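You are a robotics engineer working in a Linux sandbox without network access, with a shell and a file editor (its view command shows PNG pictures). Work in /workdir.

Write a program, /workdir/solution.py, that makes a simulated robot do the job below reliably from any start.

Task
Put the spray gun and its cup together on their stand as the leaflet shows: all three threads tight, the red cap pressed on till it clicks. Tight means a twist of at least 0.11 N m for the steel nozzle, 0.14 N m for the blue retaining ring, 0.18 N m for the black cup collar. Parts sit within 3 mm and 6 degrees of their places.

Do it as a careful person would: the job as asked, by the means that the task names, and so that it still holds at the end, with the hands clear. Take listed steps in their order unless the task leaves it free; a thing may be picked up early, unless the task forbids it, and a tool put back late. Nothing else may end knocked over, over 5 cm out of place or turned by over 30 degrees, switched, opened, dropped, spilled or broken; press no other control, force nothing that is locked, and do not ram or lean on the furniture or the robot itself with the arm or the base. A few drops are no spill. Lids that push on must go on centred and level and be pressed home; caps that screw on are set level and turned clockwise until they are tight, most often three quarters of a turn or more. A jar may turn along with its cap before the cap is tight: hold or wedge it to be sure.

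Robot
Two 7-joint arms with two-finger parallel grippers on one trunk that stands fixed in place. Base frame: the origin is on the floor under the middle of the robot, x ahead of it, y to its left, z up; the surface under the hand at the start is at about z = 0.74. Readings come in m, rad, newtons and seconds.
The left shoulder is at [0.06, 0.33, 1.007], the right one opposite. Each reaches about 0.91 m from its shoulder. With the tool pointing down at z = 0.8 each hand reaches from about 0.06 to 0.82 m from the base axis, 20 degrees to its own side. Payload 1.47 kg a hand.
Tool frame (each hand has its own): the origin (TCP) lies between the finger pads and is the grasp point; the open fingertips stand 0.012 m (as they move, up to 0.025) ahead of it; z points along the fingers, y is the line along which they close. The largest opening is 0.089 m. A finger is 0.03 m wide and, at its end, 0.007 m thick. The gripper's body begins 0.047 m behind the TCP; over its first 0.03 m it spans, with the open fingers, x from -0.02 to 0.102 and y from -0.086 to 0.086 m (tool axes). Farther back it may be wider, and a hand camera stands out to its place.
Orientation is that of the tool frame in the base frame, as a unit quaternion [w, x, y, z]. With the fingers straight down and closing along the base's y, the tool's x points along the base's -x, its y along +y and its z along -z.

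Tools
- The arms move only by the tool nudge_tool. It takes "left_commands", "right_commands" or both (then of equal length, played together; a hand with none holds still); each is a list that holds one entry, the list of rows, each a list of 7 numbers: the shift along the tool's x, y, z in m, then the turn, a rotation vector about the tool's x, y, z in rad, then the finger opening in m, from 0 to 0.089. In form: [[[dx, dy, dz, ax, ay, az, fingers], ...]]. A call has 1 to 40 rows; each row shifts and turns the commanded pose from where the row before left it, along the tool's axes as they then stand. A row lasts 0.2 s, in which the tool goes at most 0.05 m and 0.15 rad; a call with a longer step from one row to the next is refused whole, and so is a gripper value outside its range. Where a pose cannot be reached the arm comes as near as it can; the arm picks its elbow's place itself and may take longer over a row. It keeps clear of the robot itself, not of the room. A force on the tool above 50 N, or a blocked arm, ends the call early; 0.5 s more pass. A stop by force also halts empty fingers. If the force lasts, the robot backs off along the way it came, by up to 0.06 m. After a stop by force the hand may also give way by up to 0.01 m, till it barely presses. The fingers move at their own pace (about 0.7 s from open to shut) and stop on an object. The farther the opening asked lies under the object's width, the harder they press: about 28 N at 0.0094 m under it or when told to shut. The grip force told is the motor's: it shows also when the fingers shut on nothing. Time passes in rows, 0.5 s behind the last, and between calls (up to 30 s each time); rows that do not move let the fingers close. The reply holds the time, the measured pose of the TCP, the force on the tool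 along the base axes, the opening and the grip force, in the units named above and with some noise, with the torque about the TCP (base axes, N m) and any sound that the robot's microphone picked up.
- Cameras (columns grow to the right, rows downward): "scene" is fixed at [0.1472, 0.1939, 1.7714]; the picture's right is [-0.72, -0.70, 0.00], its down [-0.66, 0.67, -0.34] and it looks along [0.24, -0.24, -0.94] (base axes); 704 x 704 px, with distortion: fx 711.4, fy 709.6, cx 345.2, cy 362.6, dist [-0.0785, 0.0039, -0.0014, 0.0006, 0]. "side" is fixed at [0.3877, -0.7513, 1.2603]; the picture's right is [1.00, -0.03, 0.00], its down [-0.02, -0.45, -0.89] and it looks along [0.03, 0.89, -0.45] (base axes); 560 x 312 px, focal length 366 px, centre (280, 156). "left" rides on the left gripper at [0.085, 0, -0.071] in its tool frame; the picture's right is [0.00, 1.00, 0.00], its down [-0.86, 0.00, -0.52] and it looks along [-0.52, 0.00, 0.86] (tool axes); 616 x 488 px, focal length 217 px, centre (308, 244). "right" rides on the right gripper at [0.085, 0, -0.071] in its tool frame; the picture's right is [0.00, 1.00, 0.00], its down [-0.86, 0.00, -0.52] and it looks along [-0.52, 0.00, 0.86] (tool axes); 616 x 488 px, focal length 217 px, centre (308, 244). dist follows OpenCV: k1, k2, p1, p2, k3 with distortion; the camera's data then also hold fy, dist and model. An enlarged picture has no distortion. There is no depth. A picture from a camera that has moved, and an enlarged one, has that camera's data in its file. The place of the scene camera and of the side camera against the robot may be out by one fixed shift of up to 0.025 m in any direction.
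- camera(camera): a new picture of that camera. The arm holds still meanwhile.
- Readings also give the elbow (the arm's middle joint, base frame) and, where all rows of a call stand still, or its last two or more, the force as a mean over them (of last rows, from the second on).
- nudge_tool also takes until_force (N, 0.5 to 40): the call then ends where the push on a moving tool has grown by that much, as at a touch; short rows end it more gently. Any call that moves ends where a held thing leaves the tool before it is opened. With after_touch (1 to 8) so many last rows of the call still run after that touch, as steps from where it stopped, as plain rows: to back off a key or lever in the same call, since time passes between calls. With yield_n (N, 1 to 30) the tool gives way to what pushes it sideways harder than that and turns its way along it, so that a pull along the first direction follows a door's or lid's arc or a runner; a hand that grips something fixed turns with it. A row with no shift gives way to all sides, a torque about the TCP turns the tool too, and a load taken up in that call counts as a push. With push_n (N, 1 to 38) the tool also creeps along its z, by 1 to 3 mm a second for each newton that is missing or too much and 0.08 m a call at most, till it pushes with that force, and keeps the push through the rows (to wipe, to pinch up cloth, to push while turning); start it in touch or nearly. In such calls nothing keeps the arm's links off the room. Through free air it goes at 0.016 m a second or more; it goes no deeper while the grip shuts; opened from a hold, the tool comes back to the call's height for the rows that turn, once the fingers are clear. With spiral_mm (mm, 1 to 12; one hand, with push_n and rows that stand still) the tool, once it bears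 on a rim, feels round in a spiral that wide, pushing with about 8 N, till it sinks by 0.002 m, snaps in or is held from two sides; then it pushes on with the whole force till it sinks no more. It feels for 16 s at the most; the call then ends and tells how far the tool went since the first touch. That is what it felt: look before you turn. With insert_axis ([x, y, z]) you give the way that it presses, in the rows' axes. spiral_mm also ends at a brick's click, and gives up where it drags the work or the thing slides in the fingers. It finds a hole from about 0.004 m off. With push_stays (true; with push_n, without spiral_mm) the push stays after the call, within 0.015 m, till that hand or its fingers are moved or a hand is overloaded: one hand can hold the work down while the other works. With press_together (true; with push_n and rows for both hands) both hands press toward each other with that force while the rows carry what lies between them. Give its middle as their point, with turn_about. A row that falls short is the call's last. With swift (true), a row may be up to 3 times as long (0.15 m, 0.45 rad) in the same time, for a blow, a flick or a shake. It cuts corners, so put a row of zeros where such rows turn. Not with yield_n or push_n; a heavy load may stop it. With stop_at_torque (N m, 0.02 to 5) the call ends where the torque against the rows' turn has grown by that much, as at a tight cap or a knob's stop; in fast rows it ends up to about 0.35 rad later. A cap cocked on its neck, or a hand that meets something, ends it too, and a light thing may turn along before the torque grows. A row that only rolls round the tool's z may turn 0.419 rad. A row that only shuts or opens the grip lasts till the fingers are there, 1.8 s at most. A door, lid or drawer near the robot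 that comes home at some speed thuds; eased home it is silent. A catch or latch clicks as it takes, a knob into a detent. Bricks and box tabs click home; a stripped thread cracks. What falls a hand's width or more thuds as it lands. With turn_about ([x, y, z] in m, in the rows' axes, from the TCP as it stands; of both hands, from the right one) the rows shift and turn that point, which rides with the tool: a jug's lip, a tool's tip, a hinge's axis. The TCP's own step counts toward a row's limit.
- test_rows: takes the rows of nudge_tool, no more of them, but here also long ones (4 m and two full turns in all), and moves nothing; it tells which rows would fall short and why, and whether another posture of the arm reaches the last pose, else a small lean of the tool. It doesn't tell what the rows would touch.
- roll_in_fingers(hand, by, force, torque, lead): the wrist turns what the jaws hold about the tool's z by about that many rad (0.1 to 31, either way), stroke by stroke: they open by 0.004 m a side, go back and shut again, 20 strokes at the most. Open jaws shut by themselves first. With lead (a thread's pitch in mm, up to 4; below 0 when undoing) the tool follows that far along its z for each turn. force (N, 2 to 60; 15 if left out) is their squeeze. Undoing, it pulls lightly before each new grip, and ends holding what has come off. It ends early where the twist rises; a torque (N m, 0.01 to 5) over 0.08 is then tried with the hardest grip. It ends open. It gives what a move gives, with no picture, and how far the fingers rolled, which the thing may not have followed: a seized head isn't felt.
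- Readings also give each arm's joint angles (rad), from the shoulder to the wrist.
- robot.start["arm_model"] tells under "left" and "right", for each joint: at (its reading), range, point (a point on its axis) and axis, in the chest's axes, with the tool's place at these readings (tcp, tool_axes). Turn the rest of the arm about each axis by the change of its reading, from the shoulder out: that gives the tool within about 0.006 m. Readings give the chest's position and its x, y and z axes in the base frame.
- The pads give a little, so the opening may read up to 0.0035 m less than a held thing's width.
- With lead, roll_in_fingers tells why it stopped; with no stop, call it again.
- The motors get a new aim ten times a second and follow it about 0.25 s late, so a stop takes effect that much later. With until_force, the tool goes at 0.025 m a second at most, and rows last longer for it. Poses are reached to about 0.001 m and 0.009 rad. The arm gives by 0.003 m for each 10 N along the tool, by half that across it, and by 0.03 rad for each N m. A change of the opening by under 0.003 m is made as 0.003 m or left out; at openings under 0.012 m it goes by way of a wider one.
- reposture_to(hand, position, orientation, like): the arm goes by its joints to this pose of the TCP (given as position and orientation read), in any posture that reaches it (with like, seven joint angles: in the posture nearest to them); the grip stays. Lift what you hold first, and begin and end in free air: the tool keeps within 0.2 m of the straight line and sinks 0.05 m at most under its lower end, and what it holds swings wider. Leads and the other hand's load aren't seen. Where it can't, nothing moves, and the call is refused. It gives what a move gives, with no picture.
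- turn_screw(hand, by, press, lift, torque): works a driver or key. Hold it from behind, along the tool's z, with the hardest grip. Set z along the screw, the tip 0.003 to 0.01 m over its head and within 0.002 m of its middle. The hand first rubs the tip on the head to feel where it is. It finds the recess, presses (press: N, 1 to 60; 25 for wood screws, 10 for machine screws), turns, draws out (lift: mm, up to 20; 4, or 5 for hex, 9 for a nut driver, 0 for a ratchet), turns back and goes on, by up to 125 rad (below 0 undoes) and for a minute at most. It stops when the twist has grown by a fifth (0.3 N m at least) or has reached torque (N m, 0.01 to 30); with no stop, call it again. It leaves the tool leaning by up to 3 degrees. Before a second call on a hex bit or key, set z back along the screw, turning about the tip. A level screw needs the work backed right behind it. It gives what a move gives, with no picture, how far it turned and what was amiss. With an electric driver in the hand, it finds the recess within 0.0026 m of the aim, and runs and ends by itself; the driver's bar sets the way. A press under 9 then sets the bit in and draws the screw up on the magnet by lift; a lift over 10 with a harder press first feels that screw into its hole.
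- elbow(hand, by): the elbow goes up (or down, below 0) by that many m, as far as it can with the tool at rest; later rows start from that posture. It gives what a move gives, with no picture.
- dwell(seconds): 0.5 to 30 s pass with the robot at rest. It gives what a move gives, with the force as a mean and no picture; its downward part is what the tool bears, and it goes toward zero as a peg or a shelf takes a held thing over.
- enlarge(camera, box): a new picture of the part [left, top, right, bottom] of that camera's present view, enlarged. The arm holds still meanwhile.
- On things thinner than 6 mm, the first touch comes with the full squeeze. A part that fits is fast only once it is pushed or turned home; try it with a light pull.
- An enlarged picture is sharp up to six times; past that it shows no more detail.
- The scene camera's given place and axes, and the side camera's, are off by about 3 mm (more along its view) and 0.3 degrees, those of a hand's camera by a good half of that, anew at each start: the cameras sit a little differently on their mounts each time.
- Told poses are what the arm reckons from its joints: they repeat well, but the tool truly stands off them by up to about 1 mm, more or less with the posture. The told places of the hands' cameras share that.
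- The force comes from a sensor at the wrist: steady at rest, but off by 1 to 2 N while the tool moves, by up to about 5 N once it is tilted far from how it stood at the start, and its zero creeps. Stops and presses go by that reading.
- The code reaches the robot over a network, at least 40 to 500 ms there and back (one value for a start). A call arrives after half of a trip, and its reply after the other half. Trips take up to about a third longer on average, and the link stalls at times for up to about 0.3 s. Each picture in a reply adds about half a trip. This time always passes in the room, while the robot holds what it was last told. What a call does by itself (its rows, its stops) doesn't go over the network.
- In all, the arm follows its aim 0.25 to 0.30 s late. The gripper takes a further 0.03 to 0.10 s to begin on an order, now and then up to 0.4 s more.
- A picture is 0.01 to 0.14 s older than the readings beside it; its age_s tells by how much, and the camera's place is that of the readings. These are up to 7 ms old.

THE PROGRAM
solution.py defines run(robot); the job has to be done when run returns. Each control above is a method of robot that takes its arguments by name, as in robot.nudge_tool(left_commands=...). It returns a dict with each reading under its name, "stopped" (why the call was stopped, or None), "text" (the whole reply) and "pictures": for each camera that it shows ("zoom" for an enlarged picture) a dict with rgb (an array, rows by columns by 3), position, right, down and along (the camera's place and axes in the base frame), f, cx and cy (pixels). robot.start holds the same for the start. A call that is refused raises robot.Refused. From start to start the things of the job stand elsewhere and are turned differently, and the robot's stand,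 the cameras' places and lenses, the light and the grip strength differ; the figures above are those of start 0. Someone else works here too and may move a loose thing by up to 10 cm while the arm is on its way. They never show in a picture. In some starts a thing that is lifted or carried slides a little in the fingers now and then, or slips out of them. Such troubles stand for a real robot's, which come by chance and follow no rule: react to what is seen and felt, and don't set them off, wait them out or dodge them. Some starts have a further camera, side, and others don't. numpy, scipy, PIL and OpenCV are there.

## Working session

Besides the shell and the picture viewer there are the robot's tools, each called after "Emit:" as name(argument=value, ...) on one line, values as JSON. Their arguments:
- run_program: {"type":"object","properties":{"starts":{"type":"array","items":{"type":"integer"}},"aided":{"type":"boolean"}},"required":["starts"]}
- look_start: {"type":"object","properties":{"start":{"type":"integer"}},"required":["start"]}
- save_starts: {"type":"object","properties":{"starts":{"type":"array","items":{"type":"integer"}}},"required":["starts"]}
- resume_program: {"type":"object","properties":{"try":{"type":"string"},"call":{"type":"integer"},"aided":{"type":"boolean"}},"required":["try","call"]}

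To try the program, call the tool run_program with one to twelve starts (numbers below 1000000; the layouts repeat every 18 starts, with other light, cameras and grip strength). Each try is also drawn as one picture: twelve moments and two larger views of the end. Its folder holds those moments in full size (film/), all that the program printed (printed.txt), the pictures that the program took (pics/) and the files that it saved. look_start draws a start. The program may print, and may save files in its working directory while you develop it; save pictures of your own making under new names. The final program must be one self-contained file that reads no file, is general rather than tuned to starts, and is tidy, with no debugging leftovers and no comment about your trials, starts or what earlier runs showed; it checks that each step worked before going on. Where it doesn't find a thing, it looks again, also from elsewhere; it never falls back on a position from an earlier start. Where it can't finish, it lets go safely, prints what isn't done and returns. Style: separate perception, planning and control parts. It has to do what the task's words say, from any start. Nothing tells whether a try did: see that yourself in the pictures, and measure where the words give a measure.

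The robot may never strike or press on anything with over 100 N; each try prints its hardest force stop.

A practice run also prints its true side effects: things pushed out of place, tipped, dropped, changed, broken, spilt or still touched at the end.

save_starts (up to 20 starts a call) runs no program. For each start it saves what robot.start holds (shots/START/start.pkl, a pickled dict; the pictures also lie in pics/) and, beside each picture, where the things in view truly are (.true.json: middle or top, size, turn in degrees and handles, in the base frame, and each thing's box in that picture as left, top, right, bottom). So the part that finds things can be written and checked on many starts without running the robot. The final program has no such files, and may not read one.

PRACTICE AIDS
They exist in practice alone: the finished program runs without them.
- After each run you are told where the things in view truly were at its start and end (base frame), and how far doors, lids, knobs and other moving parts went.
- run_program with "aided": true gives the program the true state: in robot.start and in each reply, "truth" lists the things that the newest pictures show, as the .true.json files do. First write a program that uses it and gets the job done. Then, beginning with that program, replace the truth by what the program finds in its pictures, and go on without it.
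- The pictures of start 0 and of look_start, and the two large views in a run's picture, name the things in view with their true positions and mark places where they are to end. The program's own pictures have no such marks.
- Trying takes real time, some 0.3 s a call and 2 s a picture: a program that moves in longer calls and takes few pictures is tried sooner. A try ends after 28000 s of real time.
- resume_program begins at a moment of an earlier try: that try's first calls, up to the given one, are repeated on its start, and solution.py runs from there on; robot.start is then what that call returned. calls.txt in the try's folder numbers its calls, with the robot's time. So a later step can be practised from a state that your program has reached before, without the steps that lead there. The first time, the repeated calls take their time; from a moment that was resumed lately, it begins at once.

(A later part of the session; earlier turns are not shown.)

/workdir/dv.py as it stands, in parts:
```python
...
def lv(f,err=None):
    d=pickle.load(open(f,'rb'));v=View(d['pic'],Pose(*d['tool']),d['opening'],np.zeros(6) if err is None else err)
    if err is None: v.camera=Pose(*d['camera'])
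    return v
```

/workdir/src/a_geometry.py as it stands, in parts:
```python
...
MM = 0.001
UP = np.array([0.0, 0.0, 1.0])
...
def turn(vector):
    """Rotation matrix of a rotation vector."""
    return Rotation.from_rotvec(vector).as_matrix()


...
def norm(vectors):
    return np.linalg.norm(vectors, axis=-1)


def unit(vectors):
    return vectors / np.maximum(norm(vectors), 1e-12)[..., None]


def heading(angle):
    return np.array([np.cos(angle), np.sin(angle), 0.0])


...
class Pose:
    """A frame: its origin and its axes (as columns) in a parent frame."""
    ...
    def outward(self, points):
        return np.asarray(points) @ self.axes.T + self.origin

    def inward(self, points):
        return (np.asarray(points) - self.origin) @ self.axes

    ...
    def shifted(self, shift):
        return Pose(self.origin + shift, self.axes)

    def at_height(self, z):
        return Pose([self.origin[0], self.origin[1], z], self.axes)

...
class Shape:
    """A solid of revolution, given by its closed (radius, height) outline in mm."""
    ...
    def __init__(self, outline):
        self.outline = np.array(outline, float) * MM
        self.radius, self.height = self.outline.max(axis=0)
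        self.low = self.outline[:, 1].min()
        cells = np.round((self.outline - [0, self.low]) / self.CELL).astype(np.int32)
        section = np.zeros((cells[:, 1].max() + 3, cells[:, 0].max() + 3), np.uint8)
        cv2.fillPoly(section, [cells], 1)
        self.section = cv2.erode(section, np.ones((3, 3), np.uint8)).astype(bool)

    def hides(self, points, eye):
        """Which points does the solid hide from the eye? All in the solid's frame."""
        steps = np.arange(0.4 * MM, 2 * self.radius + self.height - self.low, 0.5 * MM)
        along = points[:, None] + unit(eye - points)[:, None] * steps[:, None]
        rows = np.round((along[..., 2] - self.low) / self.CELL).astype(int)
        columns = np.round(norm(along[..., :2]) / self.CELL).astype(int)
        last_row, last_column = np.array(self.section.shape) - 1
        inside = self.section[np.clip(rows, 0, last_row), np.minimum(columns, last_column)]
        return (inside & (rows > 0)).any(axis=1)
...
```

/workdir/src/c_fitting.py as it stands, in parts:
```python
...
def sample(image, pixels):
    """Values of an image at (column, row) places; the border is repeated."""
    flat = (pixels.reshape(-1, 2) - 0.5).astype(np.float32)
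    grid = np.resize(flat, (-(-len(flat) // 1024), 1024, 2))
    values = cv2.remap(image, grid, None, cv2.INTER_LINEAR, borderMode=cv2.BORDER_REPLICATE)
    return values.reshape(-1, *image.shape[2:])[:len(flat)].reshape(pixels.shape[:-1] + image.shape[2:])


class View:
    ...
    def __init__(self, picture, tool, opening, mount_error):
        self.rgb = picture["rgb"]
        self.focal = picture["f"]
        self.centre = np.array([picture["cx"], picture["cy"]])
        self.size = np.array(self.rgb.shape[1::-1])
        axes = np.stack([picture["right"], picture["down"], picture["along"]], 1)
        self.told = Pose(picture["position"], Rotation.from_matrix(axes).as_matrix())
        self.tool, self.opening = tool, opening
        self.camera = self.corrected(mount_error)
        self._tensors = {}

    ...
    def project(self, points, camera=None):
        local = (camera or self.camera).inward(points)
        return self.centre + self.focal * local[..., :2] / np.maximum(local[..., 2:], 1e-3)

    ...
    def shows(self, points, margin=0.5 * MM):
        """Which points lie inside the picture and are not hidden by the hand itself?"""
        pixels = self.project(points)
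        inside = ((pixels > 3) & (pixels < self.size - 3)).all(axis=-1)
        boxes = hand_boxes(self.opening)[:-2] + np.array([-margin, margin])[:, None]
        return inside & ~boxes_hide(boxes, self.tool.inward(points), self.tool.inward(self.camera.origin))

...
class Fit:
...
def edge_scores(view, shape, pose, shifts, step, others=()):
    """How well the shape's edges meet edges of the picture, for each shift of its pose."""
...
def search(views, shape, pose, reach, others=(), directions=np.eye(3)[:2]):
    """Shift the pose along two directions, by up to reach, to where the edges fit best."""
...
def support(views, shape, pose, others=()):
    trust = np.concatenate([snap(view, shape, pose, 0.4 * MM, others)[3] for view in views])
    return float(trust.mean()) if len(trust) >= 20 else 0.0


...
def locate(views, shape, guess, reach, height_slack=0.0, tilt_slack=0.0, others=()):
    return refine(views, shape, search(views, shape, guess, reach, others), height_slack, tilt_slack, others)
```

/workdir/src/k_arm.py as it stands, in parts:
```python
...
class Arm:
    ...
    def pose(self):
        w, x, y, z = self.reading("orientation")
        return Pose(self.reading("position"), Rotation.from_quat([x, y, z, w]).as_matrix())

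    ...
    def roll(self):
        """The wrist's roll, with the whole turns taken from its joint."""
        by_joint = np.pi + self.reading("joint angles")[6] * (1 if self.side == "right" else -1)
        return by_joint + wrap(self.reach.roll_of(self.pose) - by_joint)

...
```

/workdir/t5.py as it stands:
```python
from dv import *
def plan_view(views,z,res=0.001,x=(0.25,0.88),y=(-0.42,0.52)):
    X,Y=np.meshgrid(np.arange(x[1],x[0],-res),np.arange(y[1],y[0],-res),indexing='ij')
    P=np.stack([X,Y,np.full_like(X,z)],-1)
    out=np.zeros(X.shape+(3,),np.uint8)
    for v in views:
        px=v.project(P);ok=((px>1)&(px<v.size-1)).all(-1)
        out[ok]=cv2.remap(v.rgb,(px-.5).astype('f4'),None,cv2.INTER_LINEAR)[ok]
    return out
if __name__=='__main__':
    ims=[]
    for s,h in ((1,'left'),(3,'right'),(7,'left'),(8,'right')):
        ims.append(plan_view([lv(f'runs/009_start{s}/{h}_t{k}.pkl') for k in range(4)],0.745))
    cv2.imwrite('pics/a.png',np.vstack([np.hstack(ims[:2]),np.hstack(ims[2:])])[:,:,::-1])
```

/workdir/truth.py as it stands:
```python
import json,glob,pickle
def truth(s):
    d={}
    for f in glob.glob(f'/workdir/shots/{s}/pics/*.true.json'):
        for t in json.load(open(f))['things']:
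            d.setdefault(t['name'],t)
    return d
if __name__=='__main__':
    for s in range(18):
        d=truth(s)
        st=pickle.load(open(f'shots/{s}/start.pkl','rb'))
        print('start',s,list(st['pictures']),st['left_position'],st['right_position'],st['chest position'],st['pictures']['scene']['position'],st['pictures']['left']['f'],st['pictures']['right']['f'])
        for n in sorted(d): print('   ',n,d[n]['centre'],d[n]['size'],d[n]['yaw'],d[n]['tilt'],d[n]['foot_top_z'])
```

View /workdir/pics/a.png

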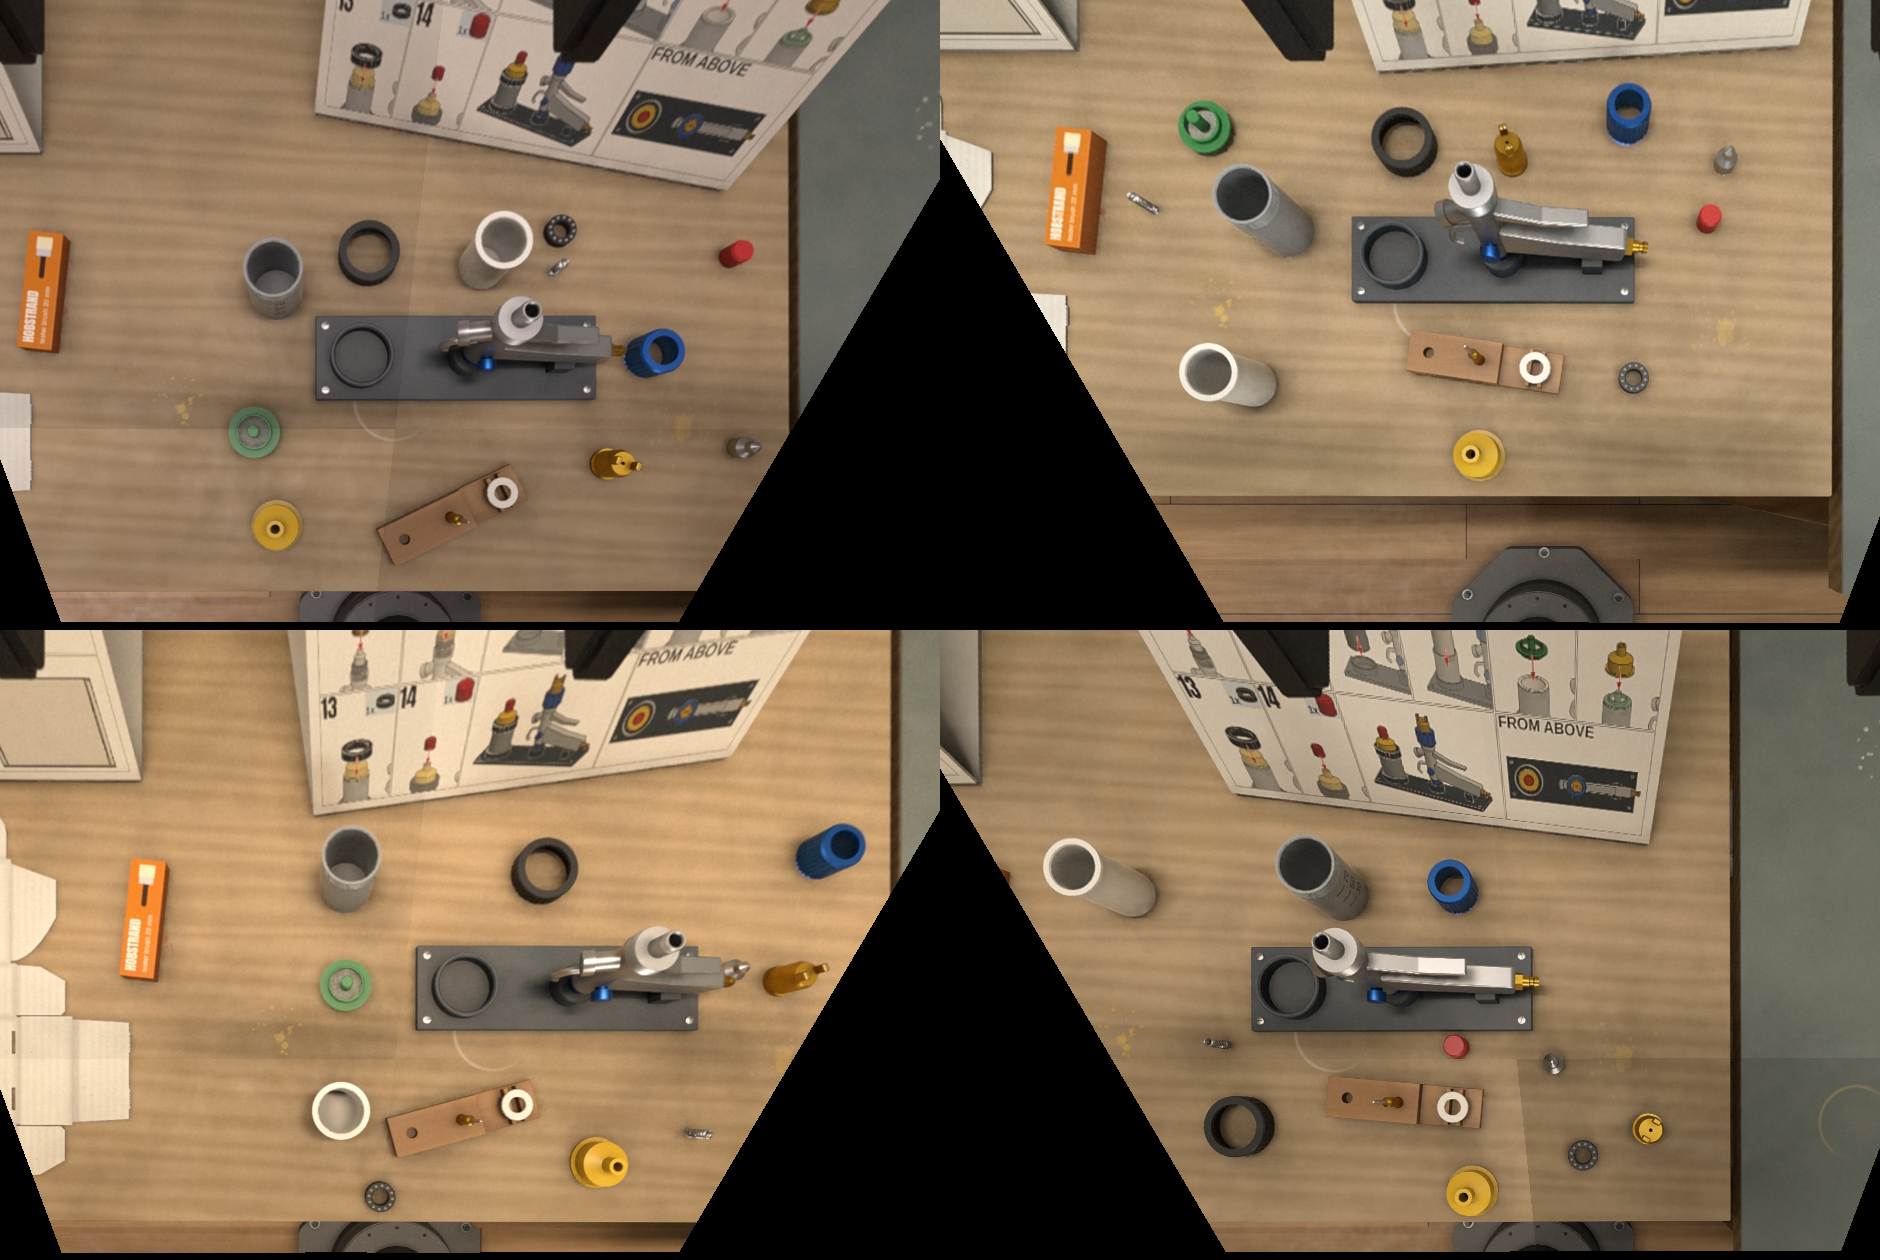

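```bash
cd /workdir && cat > shapes2.py <<'E'
OUT=dict(
spring=[(3.2,0),(4.5,0),(4.5,24),(3.2,24)],needle=[(0,0),(4.5,0),(4.5,33),(2,35),(2,54),(0.7,59),(0,59)],gasket=[(7.9,0.6),(15,0.6),(15,2.4),(7.9,2.4)],
baffle=[(7.9,0.7),(15,0.7),(15,8.3),(14.3,9),(7.9,9)],nozzle=[(0,0),(10.5,0),(10.5,11),(6,15),(5.2,21),(1.2,24),(0,24)],
aircap=[(0,0),(15.4,0),(15.4,4),(13.5,4),(13.5,24),(11,28),(1.8,28),(1.8,22),(0,22)],ring=[(17.4,0),(20.5,0),(21.4,1),(21.4,24.2),(20,26),(14,26),(14,22),(17.4,22)],
cup=[(0,0),(24,0),(26,1.7),(26,64),(23.9,64),(22.8,62.8),(22.8,4.3),(0,4.3)],liner=[(0,0),(20,0),(22.4,2.8),(22.4,56),(25.5,56),(25.5,58),(20.7,58),(19.8,57),(19.8,3.4),(0,3.4)],
strainer=[(0,0),(19.2,0),(19.2,6),(25.4,6),(25.4,8),(18,8),(18,12),(17,13),(16,13),(16,7),(6,7),(6,21),(5,22),(0,22)],
lid=[(0,0),(25.4,0),(25.4,3),(21.4,3),(21.4,18),(8,24),(8,36),(4.3,36),(4.3,20),(0,20)],collar=[(26.7,0),(29,0),(30,1),(30,15.5),(22.2,15.5),(22.2,13),(26.7,13)],
cap=[(0,0),(10.9,0),(10.9,14.5),(9.5,16.5),(0,16.5)],gun=[(0,-30),(16.5,-30),(16.5,-18),(7.5,-18),(7.5,-1.2),(6.5,0),(5.7,0),(4.9,-1.2),(4.9,-28),(0,-28)],
seat=[(26.3,0),(30.9,0),(30.9,12.8),(29.9,13.8),(27.9,13.8),(26.3,12.3)])
NAMES={'needle spring':'spring','paint needle':'needle','white gasket':'gasket','black baffle ring':'baffle','steel nozzle':'nozzle','brass air cap':'aircap','blue retaining ring':'ring','grey outer cup':'cup','white cup liner':'liner','green strainer':'strainer','yellow cup lid':'lid','black cup collar':'collar','red spout cap':'cap'}
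E
cat > t6.py <<'E'
from dv import *
from truth import truth
from shapes2 import *
S=(0,1,2,3,4,6,7,8)
def feats(rgb,wood):
    l=np.log(rgb.astype('f4')+8)-wood
    return np.stack([l.mean(-1),l[...,0]-l[...,1],l[...,1]-l[...,2]],-1)
def woodof(v):
    X,Y=np.meshgrid(np.arange(0.36,0.66,0.003),np.arange(-0.3,0.42,0.003));P=np.stack([X,Y,0*X+.74],-1).reshape(-1,3)
    P=P[v.shows(P)]
    return np.median(np.log(sample(v.rgb,v.project(P)).astype('f4')+8),0),len(P)
if __name__=='__main__':
  acc={}
  for s in S:
    T=truth(s)
    for h in('left','right'):
        vs=[lv(f'runs/009_start{s}/{h}_t{k}.pkl') for k in range(4)]
        W=[woodof(v) for v in vs]
        print(s,h,[(np.round(np.exp(w[0])-8).astype(int).tolist(),w[1]) for w in W], np.round(vs[0].told.axes-vs[3].told.axes,3).any())
        for n,k in NAMES.items():
            if n not in T: continue
            g=Pose([*T[n]['centre'][:2],T[n]['foot_top_z'][0]]);sh=Shape(OUT[k])
            c=[i for i,v in enumerate(vs) if v.shows(g.outward([[.03,0,0],[-.03,0,0],[0,.03,0],[0,-.03,0],[0,0,sh.height]])).all()]
            if not c: continue
            v=vs[c[0]];f=locate([v],sh,g,0.007)
            o=sh.outline;pts=[]
            for a,b in zip(o,np.roll(o,-1,0)):
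                L=norm(b-a);m=(a+b)/2
                for i in range(int(L*m[0]*2*np.pi/4e-6)):
                    t=np.random.rand();p=a+t*(b-a);pts.append(p[0]*heading(np.random.rand()*7)+p[1]*UP)
            pts=np.array(pts);pts=pts[~sh.hides(pts,f.pose.inward(v.camera.origin))]
            F=feats(sample(v.rgb,v.project(f.pose.outward(pts))),W[c[0]][0])
            acc.setdefault(k,[]).append([*np.median(F,0),*(np.percentile(F,84,0)-np.percentile(F,16,0))/2,f.support,norm(f.pose.origin-g.origin)*1000])
  np.set_printoptions(precision=2,suppress=True,linewidth=200)
  for k,a in acc.items():
    a=np.array(a);print(k,len(a),'med',np.median(a[:,:3],0),'lo',a[:,:3].min(0),'hi',a[:,:3].max(0),'spread',np.median(a[:,3:6],0),'sup',np.sort(a[:,6])[[0,1,len(a)//2]],'err',a[:,7].max().round(1))
E
python3 t6.py
```

```text
0 left [([158, 127, 101], 5916), ([149, 122, 99], 9647), ([144, 118, 94], 4355), ([163, 133, 108], 7013)] False
0 right [([144, 122, 97], 3683), ([176, 148, 120], 6172), ([141, 116, 92], 5785), ([168, 142, 115], 10377)] False
1 left [([130, 105, 80], 5923), ([137, 112, 91], 9647), ([153, 126, 97], 4351), ([145, 119, 93], 7014)] False
1 right [([126, 106, 86], 3665), ([135, 114, 92], 6152), ([133, 112, 89], 5921), ([136, 115, 94], 10295)] False
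2 left [([128, 105, 76], 5901), ([142, 118, 88], 9668), ([128, 108, 81], 4335), ([151, 126, 95], 6980)] False
2 right [([152, 134, 102], 3770), ([174, 152, 118], 6222), ([149, 129, 99], 5808), ([179, 157, 122], 10361)] False
3 left [([181, 150, 111], 5795), ([165, 135, 101], 9807), ([140, 117, 87], 4238), ([185, 154, 115], 7091)] False
3 right [([154, 130, 99], 3721), ([174, 146, 111], 6199), ([161, 136, 102], 5918), ([177, 148, 111], 10255)] False
4 left [([134, 119, 90], 5927), ([136, 124, 96], 9654), ([139, 123, 93], 4297), ([155, 140, 106], 7088)] False
4 right [([137, 116, 88], 3790), ([147, 124, 95], 6217), ([128, 107, 79], 5946), ([139, 119, 88], 10366)] False
6 left [([208, 182, 138], 5804), ([232, 203, 154], 9792), ([190, 162, 123], 4253), ([223, 198, 148], 7112)] False
6 right [([200, 159, 113], 3684), ([252, 208, 148], 6202), ([197, 155, 109], 5799), ([249, 203, 141], 10375)] False
7 left [([174, 136, 94], 5934), ([179, 143, 102], 9656), ([181, 145, 101], 4350), ([192, 151, 105], 7007)] False
7 right [([128, 108, 80], 3680), ([157, 132, 98], 6195), ([139, 116, 85], 5780), ([155, 129, 95], 10364)] False
8 left [([139, 113, 82], 5923), ([148, 123, 93], 9661), ([137, 113, 83], 4345), ([164, 136, 100], 7000)] False
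8 right [([124, 101, 74], 3760), ([157, 129, 94], 6103), ([142, 114, 83], 5909), ([149, 123, 90], 10238)] False
spring 10 med [-0.18 -0.07 -0.13] lo [-0.3  -0.11 -0.18] hi [-0.08 -0.04 -0.08] spread [0.25 0.05 0.08] sup [0.38 0.4  0.58] err 4.6
needle 14 med [-0.67  0.22  0.47] lo [-0.81  0.18  0.24] hi [-0.55  0.26  0.55] spread [0.39 0.15 0.42] sup [0.46 0.49 0.57] err 4.4
gasket 15 med [ 0.57 -0.13 -0.19] lo [ 0.26 -0.2  -0.32] hi [ 0.62 -0.11 -0.18] spread [0.2  0.03 0.03] sup [0.91 0.94 0.98] err 3.6
nozzle 14 med [-0.27 -0.05 -0.08] lo [-0.41 -0.09 -0.16] hi [-0.19 -0.02 -0.02] spread [0.2  0.06 0.1 ] sup [0.53 0.58 0.73] err 6.4
aircap 14 med [-0.61  0.16  0.79] lo [-0.76  0.1   0.41] hi [-0.29  0.2   0.85] spread [0.41 0.09 0.36] sup [0.59 0.63 0.79] err 4.1
ring 14 med [-0.79 -0.51 -0.56] lo [-0.88 -0.67 -0.59] hi [-0.59 -0.27 -0.49] spread [0.42 0.32 0.21] sup [0.79 0.8  0.82] err 5.9
cup 14 med [-0.35 -0.13 -0.2 ] lo [-0.65 -0.15 -0.21] hi [-0.24 -0.1  -0.15] spread [0.43 0.05 0.06] sup [0.67 0.68 0.74] err 5.3
liner 15 med [-0.05 -0.1  -0.14] lo [-0.29 -0.12 -0.17] hi [ 0.13 -0.03 -0.09] spread [0.31 0.03 0.04] sup [0.75 0.76 0.84] err 4.8
strainer 15 med [-0.22 -0.53  0.15] lo [-0.4  -0.67  0.01] hi [-0.12 -0.36  0.21] spread [0.32 0.23 0.16] sup [0.69 0.7  0.75] err 5.2
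lid 14 med [-0.16  0.06  0.77] lo [-0.26 -0.04  0.44] hi [0.03 0.08 0.85] spread [0.31 0.04 0.27] sup [0.8  0.86 0.9 ] err 5.5
collar 14 med [-0.85 -0.05 -0.1 ] lo [-1.03 -0.11 -0.19] hi [-0.44  0.   -0.05] spread [0.41 0.07 0.1 ] sup [0.86 0.86 0.89] err 4.7
cap 14 med [-0.41  0.75 -0.04] lo [-0.6   0.45 -0.07] hi [-0.35  0.86  0.02] spread [0.32 0.23 0.1 ] sup [0.8  0.83 0.86] err 5.8
baffle 12 med [-0.71 -0.05 -0.09] lo [-0.86 -0.07 -0.14] hi [-0.48  0.   -0.05] spread [0.49 0.07 0.11] sup [0.8  0.81 0.89] err 4.4
```

```bash
cd /workdir && python3 - <<'E'
from truth import truth
import numpy as np
for s in range(18):
    d=truth(s)
    odd=[(n,t['foot_top_z'][0],t['tilt']) for n,t in d.items() if (abs(t['foot_top_z'][0]-0.74)>0.0005 or t['tilt']>0.5) and n not in('paint needle','white gasket')]
    print(s,len(d),odd,[d[n]['foot_top_z'][0] for n in ('paint needle','white gasket') if n in d])
E
cat > t7.py <<'E'
from dv import *
from t5 import plan_view
# leaflet lean: correlate the two hands' views over planes through its foot line
for s,(p,q) in {1:((0.765,0.203),(0.690,-0.207)),8:((0.716,0.228),(0.667,-0.187))}.items():
    V={h:[lv(f'runs/009_start{s}/{h}_t{k}.pkl') for k in range(4)] for h in('left','right')}
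    p=np.r_[p,.74];q=np.r_[q,.74];u=unit(q-p);n=np.cross(UP,u)
    for lean in (10,15,20,25,30,35,40):
      best=[]
      for off in np.arange(-.02,.021,.002):
        a,b=np.meshgrid(np.arange(0.02,.38,.002),np.arange(0.01,.12,.002))
        P=p+n*off+a[...,None]*u+b[...,None]*(n*np.sin(np.radians(lean))+UP*np.cos(np.radians(lean)))
        I=[];M=True
        for h in V:
            im=np.zeros(a.shape);m=np.zeros(a.shape,bool)
            for v in V[h]:
                ok=v.shows(P.reshape(-1,3)).reshape(a.shape);im[ok]=sample(v.rgb,v.project(P)).mean(-1)[ok];m|=ok
            I.append(im);M=M&m
        best.append((np.corrcoef(I[0][M],I[1][M])[0,1].round(2),off.round(3)))
      print(s,lean,max(best))
E
python3 t7.py
```

```text
0 14 [] [0.746, 0.756]
1 15 [] [0.746, 0.756]
2 14 [] [0.746, 0.756]
3 14 [] [0.746, 0.756]
4 16 [('steel washer', 0.756, 0)] [0.746, 0.756]
5 14 [] [0.746, 0.756]
6 14 [] [0.746, 0.756]
7 14 [] [0.746, 0.756]
8 14 [] [0.746, 0.756]
9 14 [] [0.746, 0.756]
10 14 [] [0.746, 0.756]
11 14 [('needle spring', 0.748, 0)] [0.746, 0.756]
12 14 [] [0.746, 0.756]
13 14 [] [0.746, 0.756]
14 14 [] [0.746, 0.756]
15 14 [] [0.746, 0.756]
16 14 [] [0.746, 0.756]
17 14 [] [0.746, 0.756]
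1 10 (np.float64(0.76), np.float64(0.02))
1 15 (np.float64(0.81), np.float64(0.016))
1 20 (np.float64(0.85), np.float64(0.012))
1 25 (np.float64(0.89), np.float64(0.008))
1 30 (np.float64(0.95), np.float64(0.004))
1 35 (np.float64(0.9), np.float64(-0.002))
1 40 (np.float64(0.86), np.float64(-0.006))
8 10 (np.float64(0.64), np.float64(0.012))
8 15 (np.float64(0.67), np.float64(0.01))
8 20 (np.float64(0.71), np.float64(0.004))
8 25 (np.float64(0.74), np.float64(-0.0))
8 30 (np.float64(0.74), np.float64(-0.006))
8 35 (np.float64(0.75), np.float64(-0.016))
8 40 (np.float64(0.72), np.float64(-0.02))
```

```bash
cd /workdir && cat > src/b_parts.py <<'E'


# =============================================================================
# The things of the job
# =============================================================================

BENCH = 0.740
PLATE = BENCH + 0.008
NECK = BENCH + 0.144
SEAT_FROM_GUN = 0.1045


@dataclass(frozen=True, eq=False)
class Part:
    """A loose part. Lengths are in m; the colour is (brightness, red - green, green - blue) against wood."""

    name: str
    shape: Shape
    colour: tuple
    width: float            # between the jaws
    tips: float             # height of the fingertips over its foot while it is held
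    home: str               # "gun" or "seat"
    rest: float             # height of its foot over that of its home once it is fitted
    entry: float            # height of its foot over that of its home as it starts to go on
    perch: float = 0.0      # height of its foot over the bench where it is kept
    twist: float = 0.0      # torque that makes its thread tight


GUN_HEAD = Shape([(0, -30), (16.5, -30), (16.5, -18), (7.5, -18), (7.5, -1.2), (6.5, 0), (5.7, 0),
                  (4.9, -1.2), (4.9, -28), (0, -28)])
CUP_SEAT = Shape([(26.3, 0), (30.9, 0), (30.9, 12.8), (29.9, 13.8), (27.9, 13.8), (26.3, 12.3)])

SPRING = Part("needle spring", Shape([(3.2, 0), (4.5, 0), (4.5, 24), (3.2, 24)]),
              (-0.18, -0.06, -0.11), 0.009, 0.014, "gun", -0.060, 0.0)
NEEDLE = Part("paint needle", Shape([(0, 0), (4.5, 0), (4.5, 33), (2, 35), (2, 54), (0.7, 59), (0, 59)]),
              (-0.6, 0.2, 0.4), 0.009, 0.022, "gun", -0.039, 0.0, perch=0.006)
GASKET = Part("white gasket", Shape([(7.9, 0.6), (15, 0.6), (15, 2.4), (7.9, 2.4)]),
              (0.5, -0.13, -0.19), 0.030, 0.0, "gun", -0.018, 0.0, perch=0.016)
BAFFLE = Part("black baffle ring", Shape([(7.9, 0.7), (15, 0.7), (15, 8.3), (14.3, 9), (7.9, 9)]),
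              (-0.7, -0.05, -0.09), 0.030, 0.003, "gun", -0.015, 0.0)
NOZZLE = Part("steel nozzle", Shape([(0, 0), (10.5, 0), (10.5, 11), (6, 15), (5.2, 21), (1.2, 24), (0, 24)]),
              (-0.27, -0.05, -0.08), 0.021, 0.003, "gun", -0.006, 0.0, twist=0.11)
AIR_CAP = Part("brass air cap", Shape([(0, 0), (15.4, 0), (15.4, 4), (13.5, 4), (13.5, 24), (11, 28),
                                       (1.8, 28), (1.8, 22), (0, 22)]),
               (-0.6, 0.16, 0.7), 0.027, 0.012, "gun", -0.006, 0.005)
RING = Part("blue retaining ring", Shape([(17.4, 0), (20.5, 0), (21.4, 1), (21.4, 24.2), (20, 26), (14, 26),
                                          (14, 22), (17.4, 22)]),
            (-0.79, -0.5, -0.55), 0.043, 0.010, "gun", -0.024, -0.018, twist=0.14)
CUP = Part("grey outer cup", Shape([(0, 0), (24, 0), (26, 1.7), (26, 64), (23.9, 64), (22.8, 62.8), (22.8, 4.3),
                                    (0, 4.3)]),
           (-0.4, -0.13, -0.19), 0.051, 0.040, "seat", 0.0, 0.014)
LINER = Part("white cup liner", Shape([(0, 0), (20, 0), (22.4, 2.8), (22.4, 56), (25.5, 56), (25.5, 58),
                                       (20.7, 58), (19.8, 57), (19.8, 3.4), (0, 3.4)]),
             (-0.05, -0.1, -0.14), 0.049, 0.050, "seat", 0.008, 0.064)
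STRAINER = Part("green strainer", Shape([(0, 0), (19.2, 0), (19.2, 6), (25.4, 6), (25.4, 8), (18, 8), (18, 12),
                                         (17, 13), (16, 13), (16, 7), (6, 7), (6, 21), (5, 22), (0, 22)]),
                (-0.22, -0.52, 0.13), 0.012, 0.014, "seat", 0.060, 0.066)
LID = Part("yellow cup lid", Shape([(0, 0), (25.4, 0), (25.4, 3), (21.4, 3), (21.4, 18), (8, 24), (8, 36),
                                    (4.3, 36), (4.3, 20), (0, 20)]),
           (-0.14, 0.05, 0.72), 0.043, 0.007, "seat", 0.068, 0.073)
COLLAR = Part("black cup collar", Shape([(26.7, 0), (29, 0), (30, 1), (30, 15.5), (22.2, 15.5), (22.2, 13),
                                         (26.7, 13)]),
              (-0.8, -0.05, -0.1), 0.060, 0.004, "seat", 0.058, 0.064, twist=0.18)
RED_CAP = Part("red spout cap", Shape([(0, 0), (10.9, 0), (10.9, 14.5), (9.5, 16.5), (0, 16.5)]),
               (-0.43, 0.72, -0.04), 0.022, 0.005, "seat", 0.092, 0.104)

LEAFLET_ORDER = (SPRING, NEEDLE, GASKET, BAFFLE, NOZZLE, AIR_CAP, RING, CUP, LINER, STRAINER, LID, COLLAR, RED_CAP)
E
python3 - <<'E'
import re
p='/workdir/src/a_geometry.py';s=open(p).read()
s=s.replace('''        self.section = cv2.erode(section, np.ones((3, 3), np.uint8)).astype(bool)
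''','''        self.section = cv2.erode(section, np.ones((3, 3), np.uint8)).astype(bool)

    def inner_points(self, count):
        """Points that are spread evenly through the solid."""
        rows, columns = np.nonzero(self.section)
        volume = np.cumsum(columns + 0.5)
        chosen = np.searchsorted(volume, (np.arange(count) + 0.5) / count * volume[-1])
        radii, angles = columns[chosen] * self.CELL, np.arange(count) * np.pi * (3 - np.sqrt(5))
        return np.stack([radii * np.cos(angles), radii * np.sin(angles), rows[chosen] * self.CELL + self.low], 1)
''')
open(p,'w').write(s)
p='/workdir/src/c_fitting.py';s=open(p).read()
s=s.replace('''        self.rgb = picture["rgb"]
''','''        self.picture, self.rgb = picture, picture["rgb"]
''')
open(p,'w').write(s)
E
cat > src/d_survey.py <<'E'


# =============================================================================
# Perception: finding the things on the bench
# =============================================================================

BENCH_AREA = np.array([[0.24, -0.42], [0.88, 0.54]])
WOOD = np.array([150.0, 125.0, 95.0])


def grid_over(area, step, z):
    xs, ys = (np.arange(low, high, step) for low, high in area.T)
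    return np.stack(np.meshgrid(xs, ys, [z], indexing="ij"), -1)[:, :, 0]


class Overview(View):
    """Overlapping enlargements from one place, joined and balanced so that the bench has a standard colour."""

    def __init__(self, tiles):
        focal = tiles[0].focal
        corners = np.array([(np.array([0 * t.size, t.size]) - t.centre) * focal / t.focal for t in tiles])
        centre, size = -corners[:, 0].min(axis=0), np.ptp(corners.reshape(-1, 2), axis=0).astype(int)
        canvas = np.full((size[1], size[0], 3), np.nan, np.float32)
        rays = (np.stack(np.meshgrid(*map(np.arange, size)), -1) + 0.5 - centre) / focal
        for tile in tiles:
            pixels = rays * tile.focal + tile.centre
            covered = ((pixels > 0) & (pixels < tile.size)).all(axis=-1)
            colours, before = sample(tile.rgb.astype(np.float32), pixels[covered]), canvas[covered]
            shared = ~np.isnan(before[:, 0])
            if shared.any():
                colours *= np.median((before[shared] + 1) / (colours[shared] + 1), axis=0)
            canvas[covered] = np.where(shared[:, None], before, colours)
        picture = {**tiles[0].picture, "rgb": np.nan_to_num(canvas), "f": focal, "cx": centre[0], "cy": centre[1]}
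        super().__init__(picture, tiles[0].tool, tiles[0].opening, np.zeros(6))
        self.camera = tiles[0].camera
        middle = grid_over(np.array([[0.38, -0.28], [0.68, 0.40]]), 5 * MM, BENCH).reshape(-1, 3)
        self.rgb *= WOOD / np.median(sample(self.rgb, self.project(middle[self.shows(middle)])), axis=0)
        red, green, blue = cv2.split(np.log((cv2.GaussianBlur(self.rgb, (0, 0), 1) + 8) / (WOOD + 8)))
        self.tints = np.stack([(red + green + blue) / 3, red - green, green - blue], -1).astype(np.float32)

    def tints_at(self, points):
        """Colours against wood at points in space; zero where the picture does not show them."""
        flat = points.reshape(-1, 3)
        return (sample(self.tints, self.project(flat)) * self.shows(flat)[:, None]).reshape(points.shape)

    def colour_misfit(self, part, feet):
        """Squared distance, in tolerances, of the colour found from the part's, if it stood at these feet."""
        found = sample(self.tints, self.project(feet[..., None, :] + part.shape.inner_points(24))).mean(axis=-2)
        tolerance = np.array([0.12, 0.03, 0.04]) + np.array([0.12, 0.17, 0.17]) * np.abs(part.colour)
        return (((found - part.colour) / tolerance) ** 2).sum(axis=-1)

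    def likely_places(self, part, z, area, count=4):
        """Where colour and edges suggest that the part stands, best first."""
        coarse = 3 * MM
        feet = grid_over(area, coarse, z).reshape(-1, 3)
        feet = feet[self.shows(feet + UP * part.shape.height / 2)]
        misfits = self.colour_misfit(part, feet)
        feet, misfits = feet[misfits < 9], misfits[misfits < 9]
        fine = grid_over(np.array([[-1, -1], [2, 2]]) * coarse / 4, coarse / 2, 0).reshape(-1, 3)
        cells = np.floor(feet[:, :2] / 0.06) @ [1, 1000]
        places, scores = [np.zeros((0, 3))], [np.zeros(0)]
        for cell in np.unique(cells):
            middle = feet[cells == cell].mean(axis=0)
            places.append((feet[cells == cell][:, None] + fine).reshape(-1, 3))
            scores.append(edge_scores(self, part.shape, Pose(middle), places[-1] - middle, coarse / 2)
                          - np.repeat(misfits[cells == cell], len(fine)) / 60)
        places, scores, best = np.concatenate(places), np.concatenate(scores), []
        while len(best) < count and len(scores) and scores.max() > 0.05:
            best.append(places[np.argmax(scores)])
            apart = norm(places - best[-1]) > part.shape.radius + 4 * MM
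            places, scores = places[apart], scores[apart]
        return best


def find_plate(overview):
    """The middle and the heading (up to a half turn) of the stand's dark plate."""
    step = 3 * MM
    points = grid_over(BENCH_AREA, step, PLATE)
    bright, _, yellow = np.moveaxis(overview.tints_at(points), -1, 0)
    grey = np.clip(-yellow / 0.1, 0, 1)
    dark = np.clip(-bright / 0.4, 0, 1) * grey
    offsets = grid_over(np.array([[-55, -55], [55.5, 55.5]]) * step, step, 0)
    best = (-np.inf,)
    for angle in np.radians(np.arange(0, 180, 3)):
        outside = (np.abs(offsets @ turn(UP * angle))[..., :2] - [0.139, 0.042]).max(axis=-1)
        inner, outer = (outside < 0) & (outside > -0.015), (outside > 0) & (outside < 0.012)
        score = cv2.filter2D(dark, -1, inner / inner.sum()) - cv2.filter2D(grey, -1, outer / outer.sum())
        best = max(best, (score.max(), angle, np.argmax(score)))
    return points.reshape(-1, 3)[best[2]], best[1]


def find_stand(overview):
    """The fit of the gun's head, with its x axis towards the cup's seat."""
    middle, angle = find_plate(overview)
    fits = []
    for towards_seat in (angle, angle + np.pi):
        guess = Pose(middle - 0.011 * heading(towards_seat), turn(UP * towards_seat))
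        gun = locate([overview], GUN_HEAD, guess.at_height(NECK), 0.012)
        seat = locate([overview], CUP_SEAT, guess.shifted(SEAT_FROM_GUN * heading(towards_seat)), 0.012)
        fits.append(Fit(gun.pose, min(gun.support, 2 * seat.support)))
    return max(fits, key=lambda fit: fit.support)


def sightings(overviews, part, area=BENCH_AREA):
    """Fits of a part in the overviews, rated by edges and by colour."""
    fits = []
    for finder in overviews:
        for place in finder.likely_places(part, BENCH + part.perch, area):
            for z in {BENCH + part.perch, BENCH, PLATE}:
                eye = finder.camera.origin
                middle = UP * part.shape.height / 2
                guess = Pose(eye + (place + middle - eye) * (z + middle[2] - eye[2]) / (place + middle - eye)[2] - middle)
                if any(norm(fit.pose.origin - guess.origin) < 3 * MM for fit in fits):
                    continue
                pose = search([finder], part.shape, guess, 3 * MM)
                ratings = [support([view], part.shape, search([view], part.shape, pose, 1.5 * MM))
                           - min(view.colour_misfit(part, pose.origin), 20) / 50 for view in overviews]
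                fits.append(Fit(pose, 0.7 * max(ratings) + 0.3 * max(np.mean(ratings), 0)))
    return sorted(fits, key=lambda fit: -fit.support)
E
cat > t8.py <<'E'
from dv import *
from truth import truth
import time
np.set_printoptions(precision=2,suppress=True,linewidth=200)
def ov(s,h): return Overview([lv(f'runs/009_start{s}/{h}_t{k}.pkl') for k in range(4)])
if __name__=='__main__':
  acc={}
  for s in (0,1,2,3,4,6,7,8):
    T=truth(s)
    for h in('left','right'):
        t=time.time();o=ov(s,h);t1=time.time();f=find_stand(o)
        print(s,h,np.round(f.pose.origin*1000,1),np.degrees(np.arctan2(f.pose.axes[1,0],f.pose.axes[0,0])).round(),round(f.support,2),round(t1-t,1),round(time.time()-t1,1))
        for p in LEAFLET_ORDER:
            g=Pose([*T[p.name]['centre'][:2],T[p.name]['foot_top_z'][0]])
            if not o.shows(g.outward([[.03,0,0],[-.03,0,0],[0,.03,0],[0,-.03,0],[0,0,p.shape.height]])).all(): continue
            f=locate([o],p.shape,g,0.007)
            acc.setdefault(p,[]).append([*sample(o.tints,o.project(f.pose.origin+p.shape.inner_points(24))).mean(0),f.support,o.colour_misfit(p,f.pose.origin)])
  cv2.imwrite('pics/a.png',np.clip(o.rgb[:,:,::-1],0,255).astype('uint8'))
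  for p,a in acc.items():
    a=np.array(a);print(p.name,len(a),'med',np.median(a[:,:3],0),'lo',a[:,:3].min(0),'hi',a[:,:3].max(0),'sup',np.sort(a[:,3])[[0,1,len(a)//2]],'mis',np.sort(a[:,4])[-3:])
E
python3 t8.py
```

```text
0 left [521.1   3.4 884. ] 90.0 0.74 0.5 1.2
0 right [519.2   5.4 884. ] 90.0 0.77 0.5 1.2
1 left [522.4  55.6 884. ] 90.0 0.77 0.4 1.1
1 right [521.2  54.1 884. ] 90.0 0.77 0.4 1.2
2 left [521.9   8.7 884. ] 90.0 0.75 0.4 1.3
2 right [519.8   6.  884. ] 90.0 0.78 0.4 1.1
3 left [617.  -43.1 884. ] 90.0 0.74 0.4 1.2
3 right [620.9 -43.2 884. ] 90.0 0.78 0.5 1.2
4 left [521.5  55.4 884. ] 90.0 0.75 0.4 1.2
4 right [518.8  55.3 884. ] 90.0 0.81 0.5 1.5
6 left [621.4   3.1 884. ] 90.0 0.68 0.5 1.3
6 right [619.5   2.3 884. ] 90.0 0.72 0.6 1.6
7 left [522.  -46.1 884. ] 90.0 0.73 0.5 1.4
7 right [519.2 -46.9 884. ] 90.0 0.76 0.4 1.4
8 left [522.7  55.3 884. ] 90.0 0.79 0.5 1.3
8 right [520.8  58.2 884. ] 90.0 0.81 0.5 1.2
needle spring 16 med [-0.27 -0.07 -0.12] lo [-0.44 -0.1  -0.16] hi [-0.11 -0.03 -0.1 ] sup [0.39 0.4  0.59] mis [1.81 2.17 3.34]
paint needle 16 med [-0.75  0.23  0.64] lo [-0.84  0.16  0.51] hi [-0.59  0.27  0.82] sup [0.37 0.47 0.56] mis [12.62 15.33 17.44]
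white gasket 16 med [ 0.48 -0.12 -0.18] lo [ 0.24 -0.19 -0.31] hi [ 0.51 -0.11 -0.16] sup [0.91 0.94 0.98] mis [0.74 2.83 5.71]
steel nozzle 16 med [-0.22 -0.08 -0.14] lo [-0.46 -0.11 -0.17] hi [-0.06 -0.04 -0.11] sup [0.53 0.58 0.73] mis [4.34 4.84 5.16]
brass air cap 14 med [-0.49  0.15  0.84] lo [-0.83 -0.04  0.27] hi [0.18 0.22 1.06] sup [0.59 0.63 0.78] mis [ 7.18 15.27 34.23]
blue retaining ring 16 med [-0.77 -0.6  -0.63] lo [-0.86 -0.65 -0.68] hi [-0.29 -0.47 -0.55] sup [0.79 0.79 0.82] mis [2.07 5.65 7.98]
grey outer cup 15 med [-0.33 -0.12 -0.17] lo [-0.74 -0.14 -0.2 ] hi [-0.26 -0.08 -0.14] sup [0.68 0.69 0.75] mis [0.64 0.75 5.52]
white cup liner 16 med [ 0.05 -0.09 -0.13] lo [-0.23 -0.13 -0.18] hi [ 0.23 -0.05 -0.1 ] sup [0.74 0.76 0.85] mis [3.64 4.4  5.6 ]
green strainer 15 med [-0.33 -0.45  0.08] lo [-0.57 -0.53 -0.03] hi [-0.15 -0.31  0.12] sup [0.7  0.7  0.76] mis [7.63 8.51 9.72]
yellow cup lid 15 med [-0.16  0.07  0.71] lo [-0.4  -0.06  0.49] hi [-0.02  0.1   0.86] sup [0.79 0.87 0.9 ] mis [3.81 6.33 9.64]
black cup collar 16 med [-0.92 -0.09 -0.15] lo [-1.09 -0.11 -0.18] hi [-0.51 -0.03 -0.11] sup [0.86 0.86 0.89] mis [3.82 3.85 5.9 ]
red spout cap 15 med [-0.45  0.75 -0.14] lo [-0.65  0.43 -0.16] hi [-0.21  0.9  -0.1 ] sup [0.8  0.82 0.86] mis [ 6.19  9.65 12.14]
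black baffle ring 15 med [-0.67 -0.1  -0.17] lo [-0.86 -0.13 -0.21] hi [-0.35 -0.04 -0.14] sup [0.8  0.8  0.87] mis [7.55 8.03 8.13]
```

```bash
cd /workdir && python3 - <<'E'
p='/workdir/src/b_parts.py';s=open(p).read()
for a,b in [("(-0.18, -0.06, -0.11)","(-0.27, -0.07, -0.12)"),("(-0.6, 0.2, 0.4)","(-0.72, 0.22, 0.64)"),("(0.5, -0.13, -0.19)","(0.42, -0.13, -0.20)"),("(-0.7, -0.05, -0.09)","(-0.63, -0.09, -0.17)"),
("(-0.27, -0.05, -0.08)","(-0.25, -0.08, -0.14)"),("(-0.6, 0.16, 0.7)","(-0.38, 0.12, 0.75)"),("(-0.79, -0.5, -0.55)","(-0.65, -0.58, -0.62)"),("(-0.4, -0.13, -0.19)","(-0.42, -0.12, -0.17)"),
("(-0.05, -0.1, -0.14)","(0.03, -0.09, -0.14)"),("(-0.22, -0.52, 0.13)","(-0.35, -0.44, 0.06)"),("(-0.14, 0.05, 0.72)","(-0.18, 0.05, 0.70)"),("(-0.8, -0.05, -0.1)","(-0.85, -0.08, -0.15)"),("(-0.43, 0.72, -0.04)","(-0.44, 0.70, -0.13)")]:
    assert a in s,a; s=s.replace(a,b)
open(p,'w').write(s)
p='/workdir/src/d_survey.py';s=open(p).read()
s=s.replace("tolerance = np.array([0.12, 0.03, 0.04]) + np.array([0.12, 0.17, 0.17]) * np.abs(part.colour)","tolerance = np.array([0.17, 0.025, 0.03]) + np.array([0.15, 0.15, 0.2]) * np.hypot(*part.colour[1:])")
open(p,'w').write(s)
E
cat > t9.py <<'E'
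from t8 import *
for s in map(int,sys.argv[1:]):
    T=truth(s);O=[ov(s,h) for h in('left','right')]
    G=[find_stand(o).pose.origin for o in O]
    for o,g in zip(O,G): o.camera=o.camera.shifted(np.mean(G,0)-g)
    out=[];t=time.time()
    for p in LEAFLET_ORDER:
        F=sightings(O,p);g=np.array([*T[p.name]['centre'][:2],T[p.name]['foot_top_z'][0]])
        ok=[f for f in F if norm(f.pose.origin-g)<0.012];bad=[f for f in F if norm(f.pose.origin-g)>=0.012]
        out.append('%s %.2f/%.2f%s'%(p.name.split()[-1][:4],ok[0].support if ok else 0,bad[0].support if bad else 0,'' if ok and norm(ok[0].pose.origin-g)<0.004 else '!'))
    print(s,'; '.join(out),round(time.time()-t),flush=True)
E
python3 t9.py 0 1 2 3 & python3 t9.py 4 6 7 8; wait
```

```text
0 spri 0.61/0.48; need 0.63/0.60; gask 0.97/0.81; ring 0.87/0.42; nozz 0.72/0.45; cap 0.80/0.19; ring 0.85/0.09; cup 0.77/0.42; line 0.88/0.54; stra 0.78/0.56; lid 0.72/0.14; coll 0.88/0.53; cap 0.84/0.18 34
4 spri 0.52/0.45; need 0.55/0.34; gask 0.99/0.71; ring 0.78/0.42; nozz 0.71/0.42; cap 0.75/0.38!; ring 0.82/0.00; cup 0.69/0.49; line 0.88/0.36; stra 0.77/0.00; lid 0.89/0.21; coll 0.89/0.45; cap 0.83/0.16 36
1 spri 0.52/0.39; need 0.58/0.22; gask 0.97/0.71; ring 0.90/0.56; nozz 0.74/0.41; cap 0.69/0.27; ring 0.81/0.00; cup 0.78/0.53; line 0.90/0.33; stra 0.74/0.00; lid 0.85/0.18; coll 0.89/0.41; cap 0.76/0.13 31
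6 spri 0.61/0.49; need 0.62/0.32; gask 0.93/0.67; ring 0.90/0.28; nozz 0.70/0.41; cap 0.79/0.29; ring 0.83/0.70; cup 0.77/0.39; line 0.78/0.53; stra 0.78/0.56; lid 0.76/0.69; coll 0.88/0.43; cap 0.84/0.00 31
2 spri 0.63/0.51; need 0.51/0.35!; gask 0.98/0.72; ring 0.89/0.77; nozz 0.75/0.41; cap 0.57/0.25!; ring 0.82/0.00; cup 0.80/0.50; line 0.81/0.36; stra 0.79/0.00; lid 0.88/0.11; coll 0.92/0.50; cap 0.84/0.74 30
7 spri 0.47/0.45; need 0.61/0.26; gask 0.98/0.79; ring 0.77/0.68!; nozz 0.63/0.41; cap 0.75/0.36; ring 0.83/0.11; cup 0.70/0.54; line 0.74/0.48; stra 0.69/0.57; lid 0.91/0.17; coll 0.92/0.44; cap 0.73/0.12 34
3 spri 0.72/0.48!; need 0.60/0.27; gask 0.95/0.74; ring 0.86/0.74; nozz 0.69/0.65!; cap 0.64/0.51; ring 0.79/0.69!; cup 0.73/0.43; line 0.79/0.36!; stra 0.78/0.00!; lid 0.82/0.19; coll 0.88/0.37; cap 0.77/0.71! 29
8 spri 0.59/0.40; need 0.54/0.55; gask 0.99/0.73; ring 0.86/0.35; nozz 0.72/0.41; cap 0.85/0.55; ring 0.82/0.00; cup 0.77/0.55; line 0.93/0.32; stra 0.56/0.00!; lid 0.92/0.15; coll 0.89/0.48; cap 0.82/0.15 31
```

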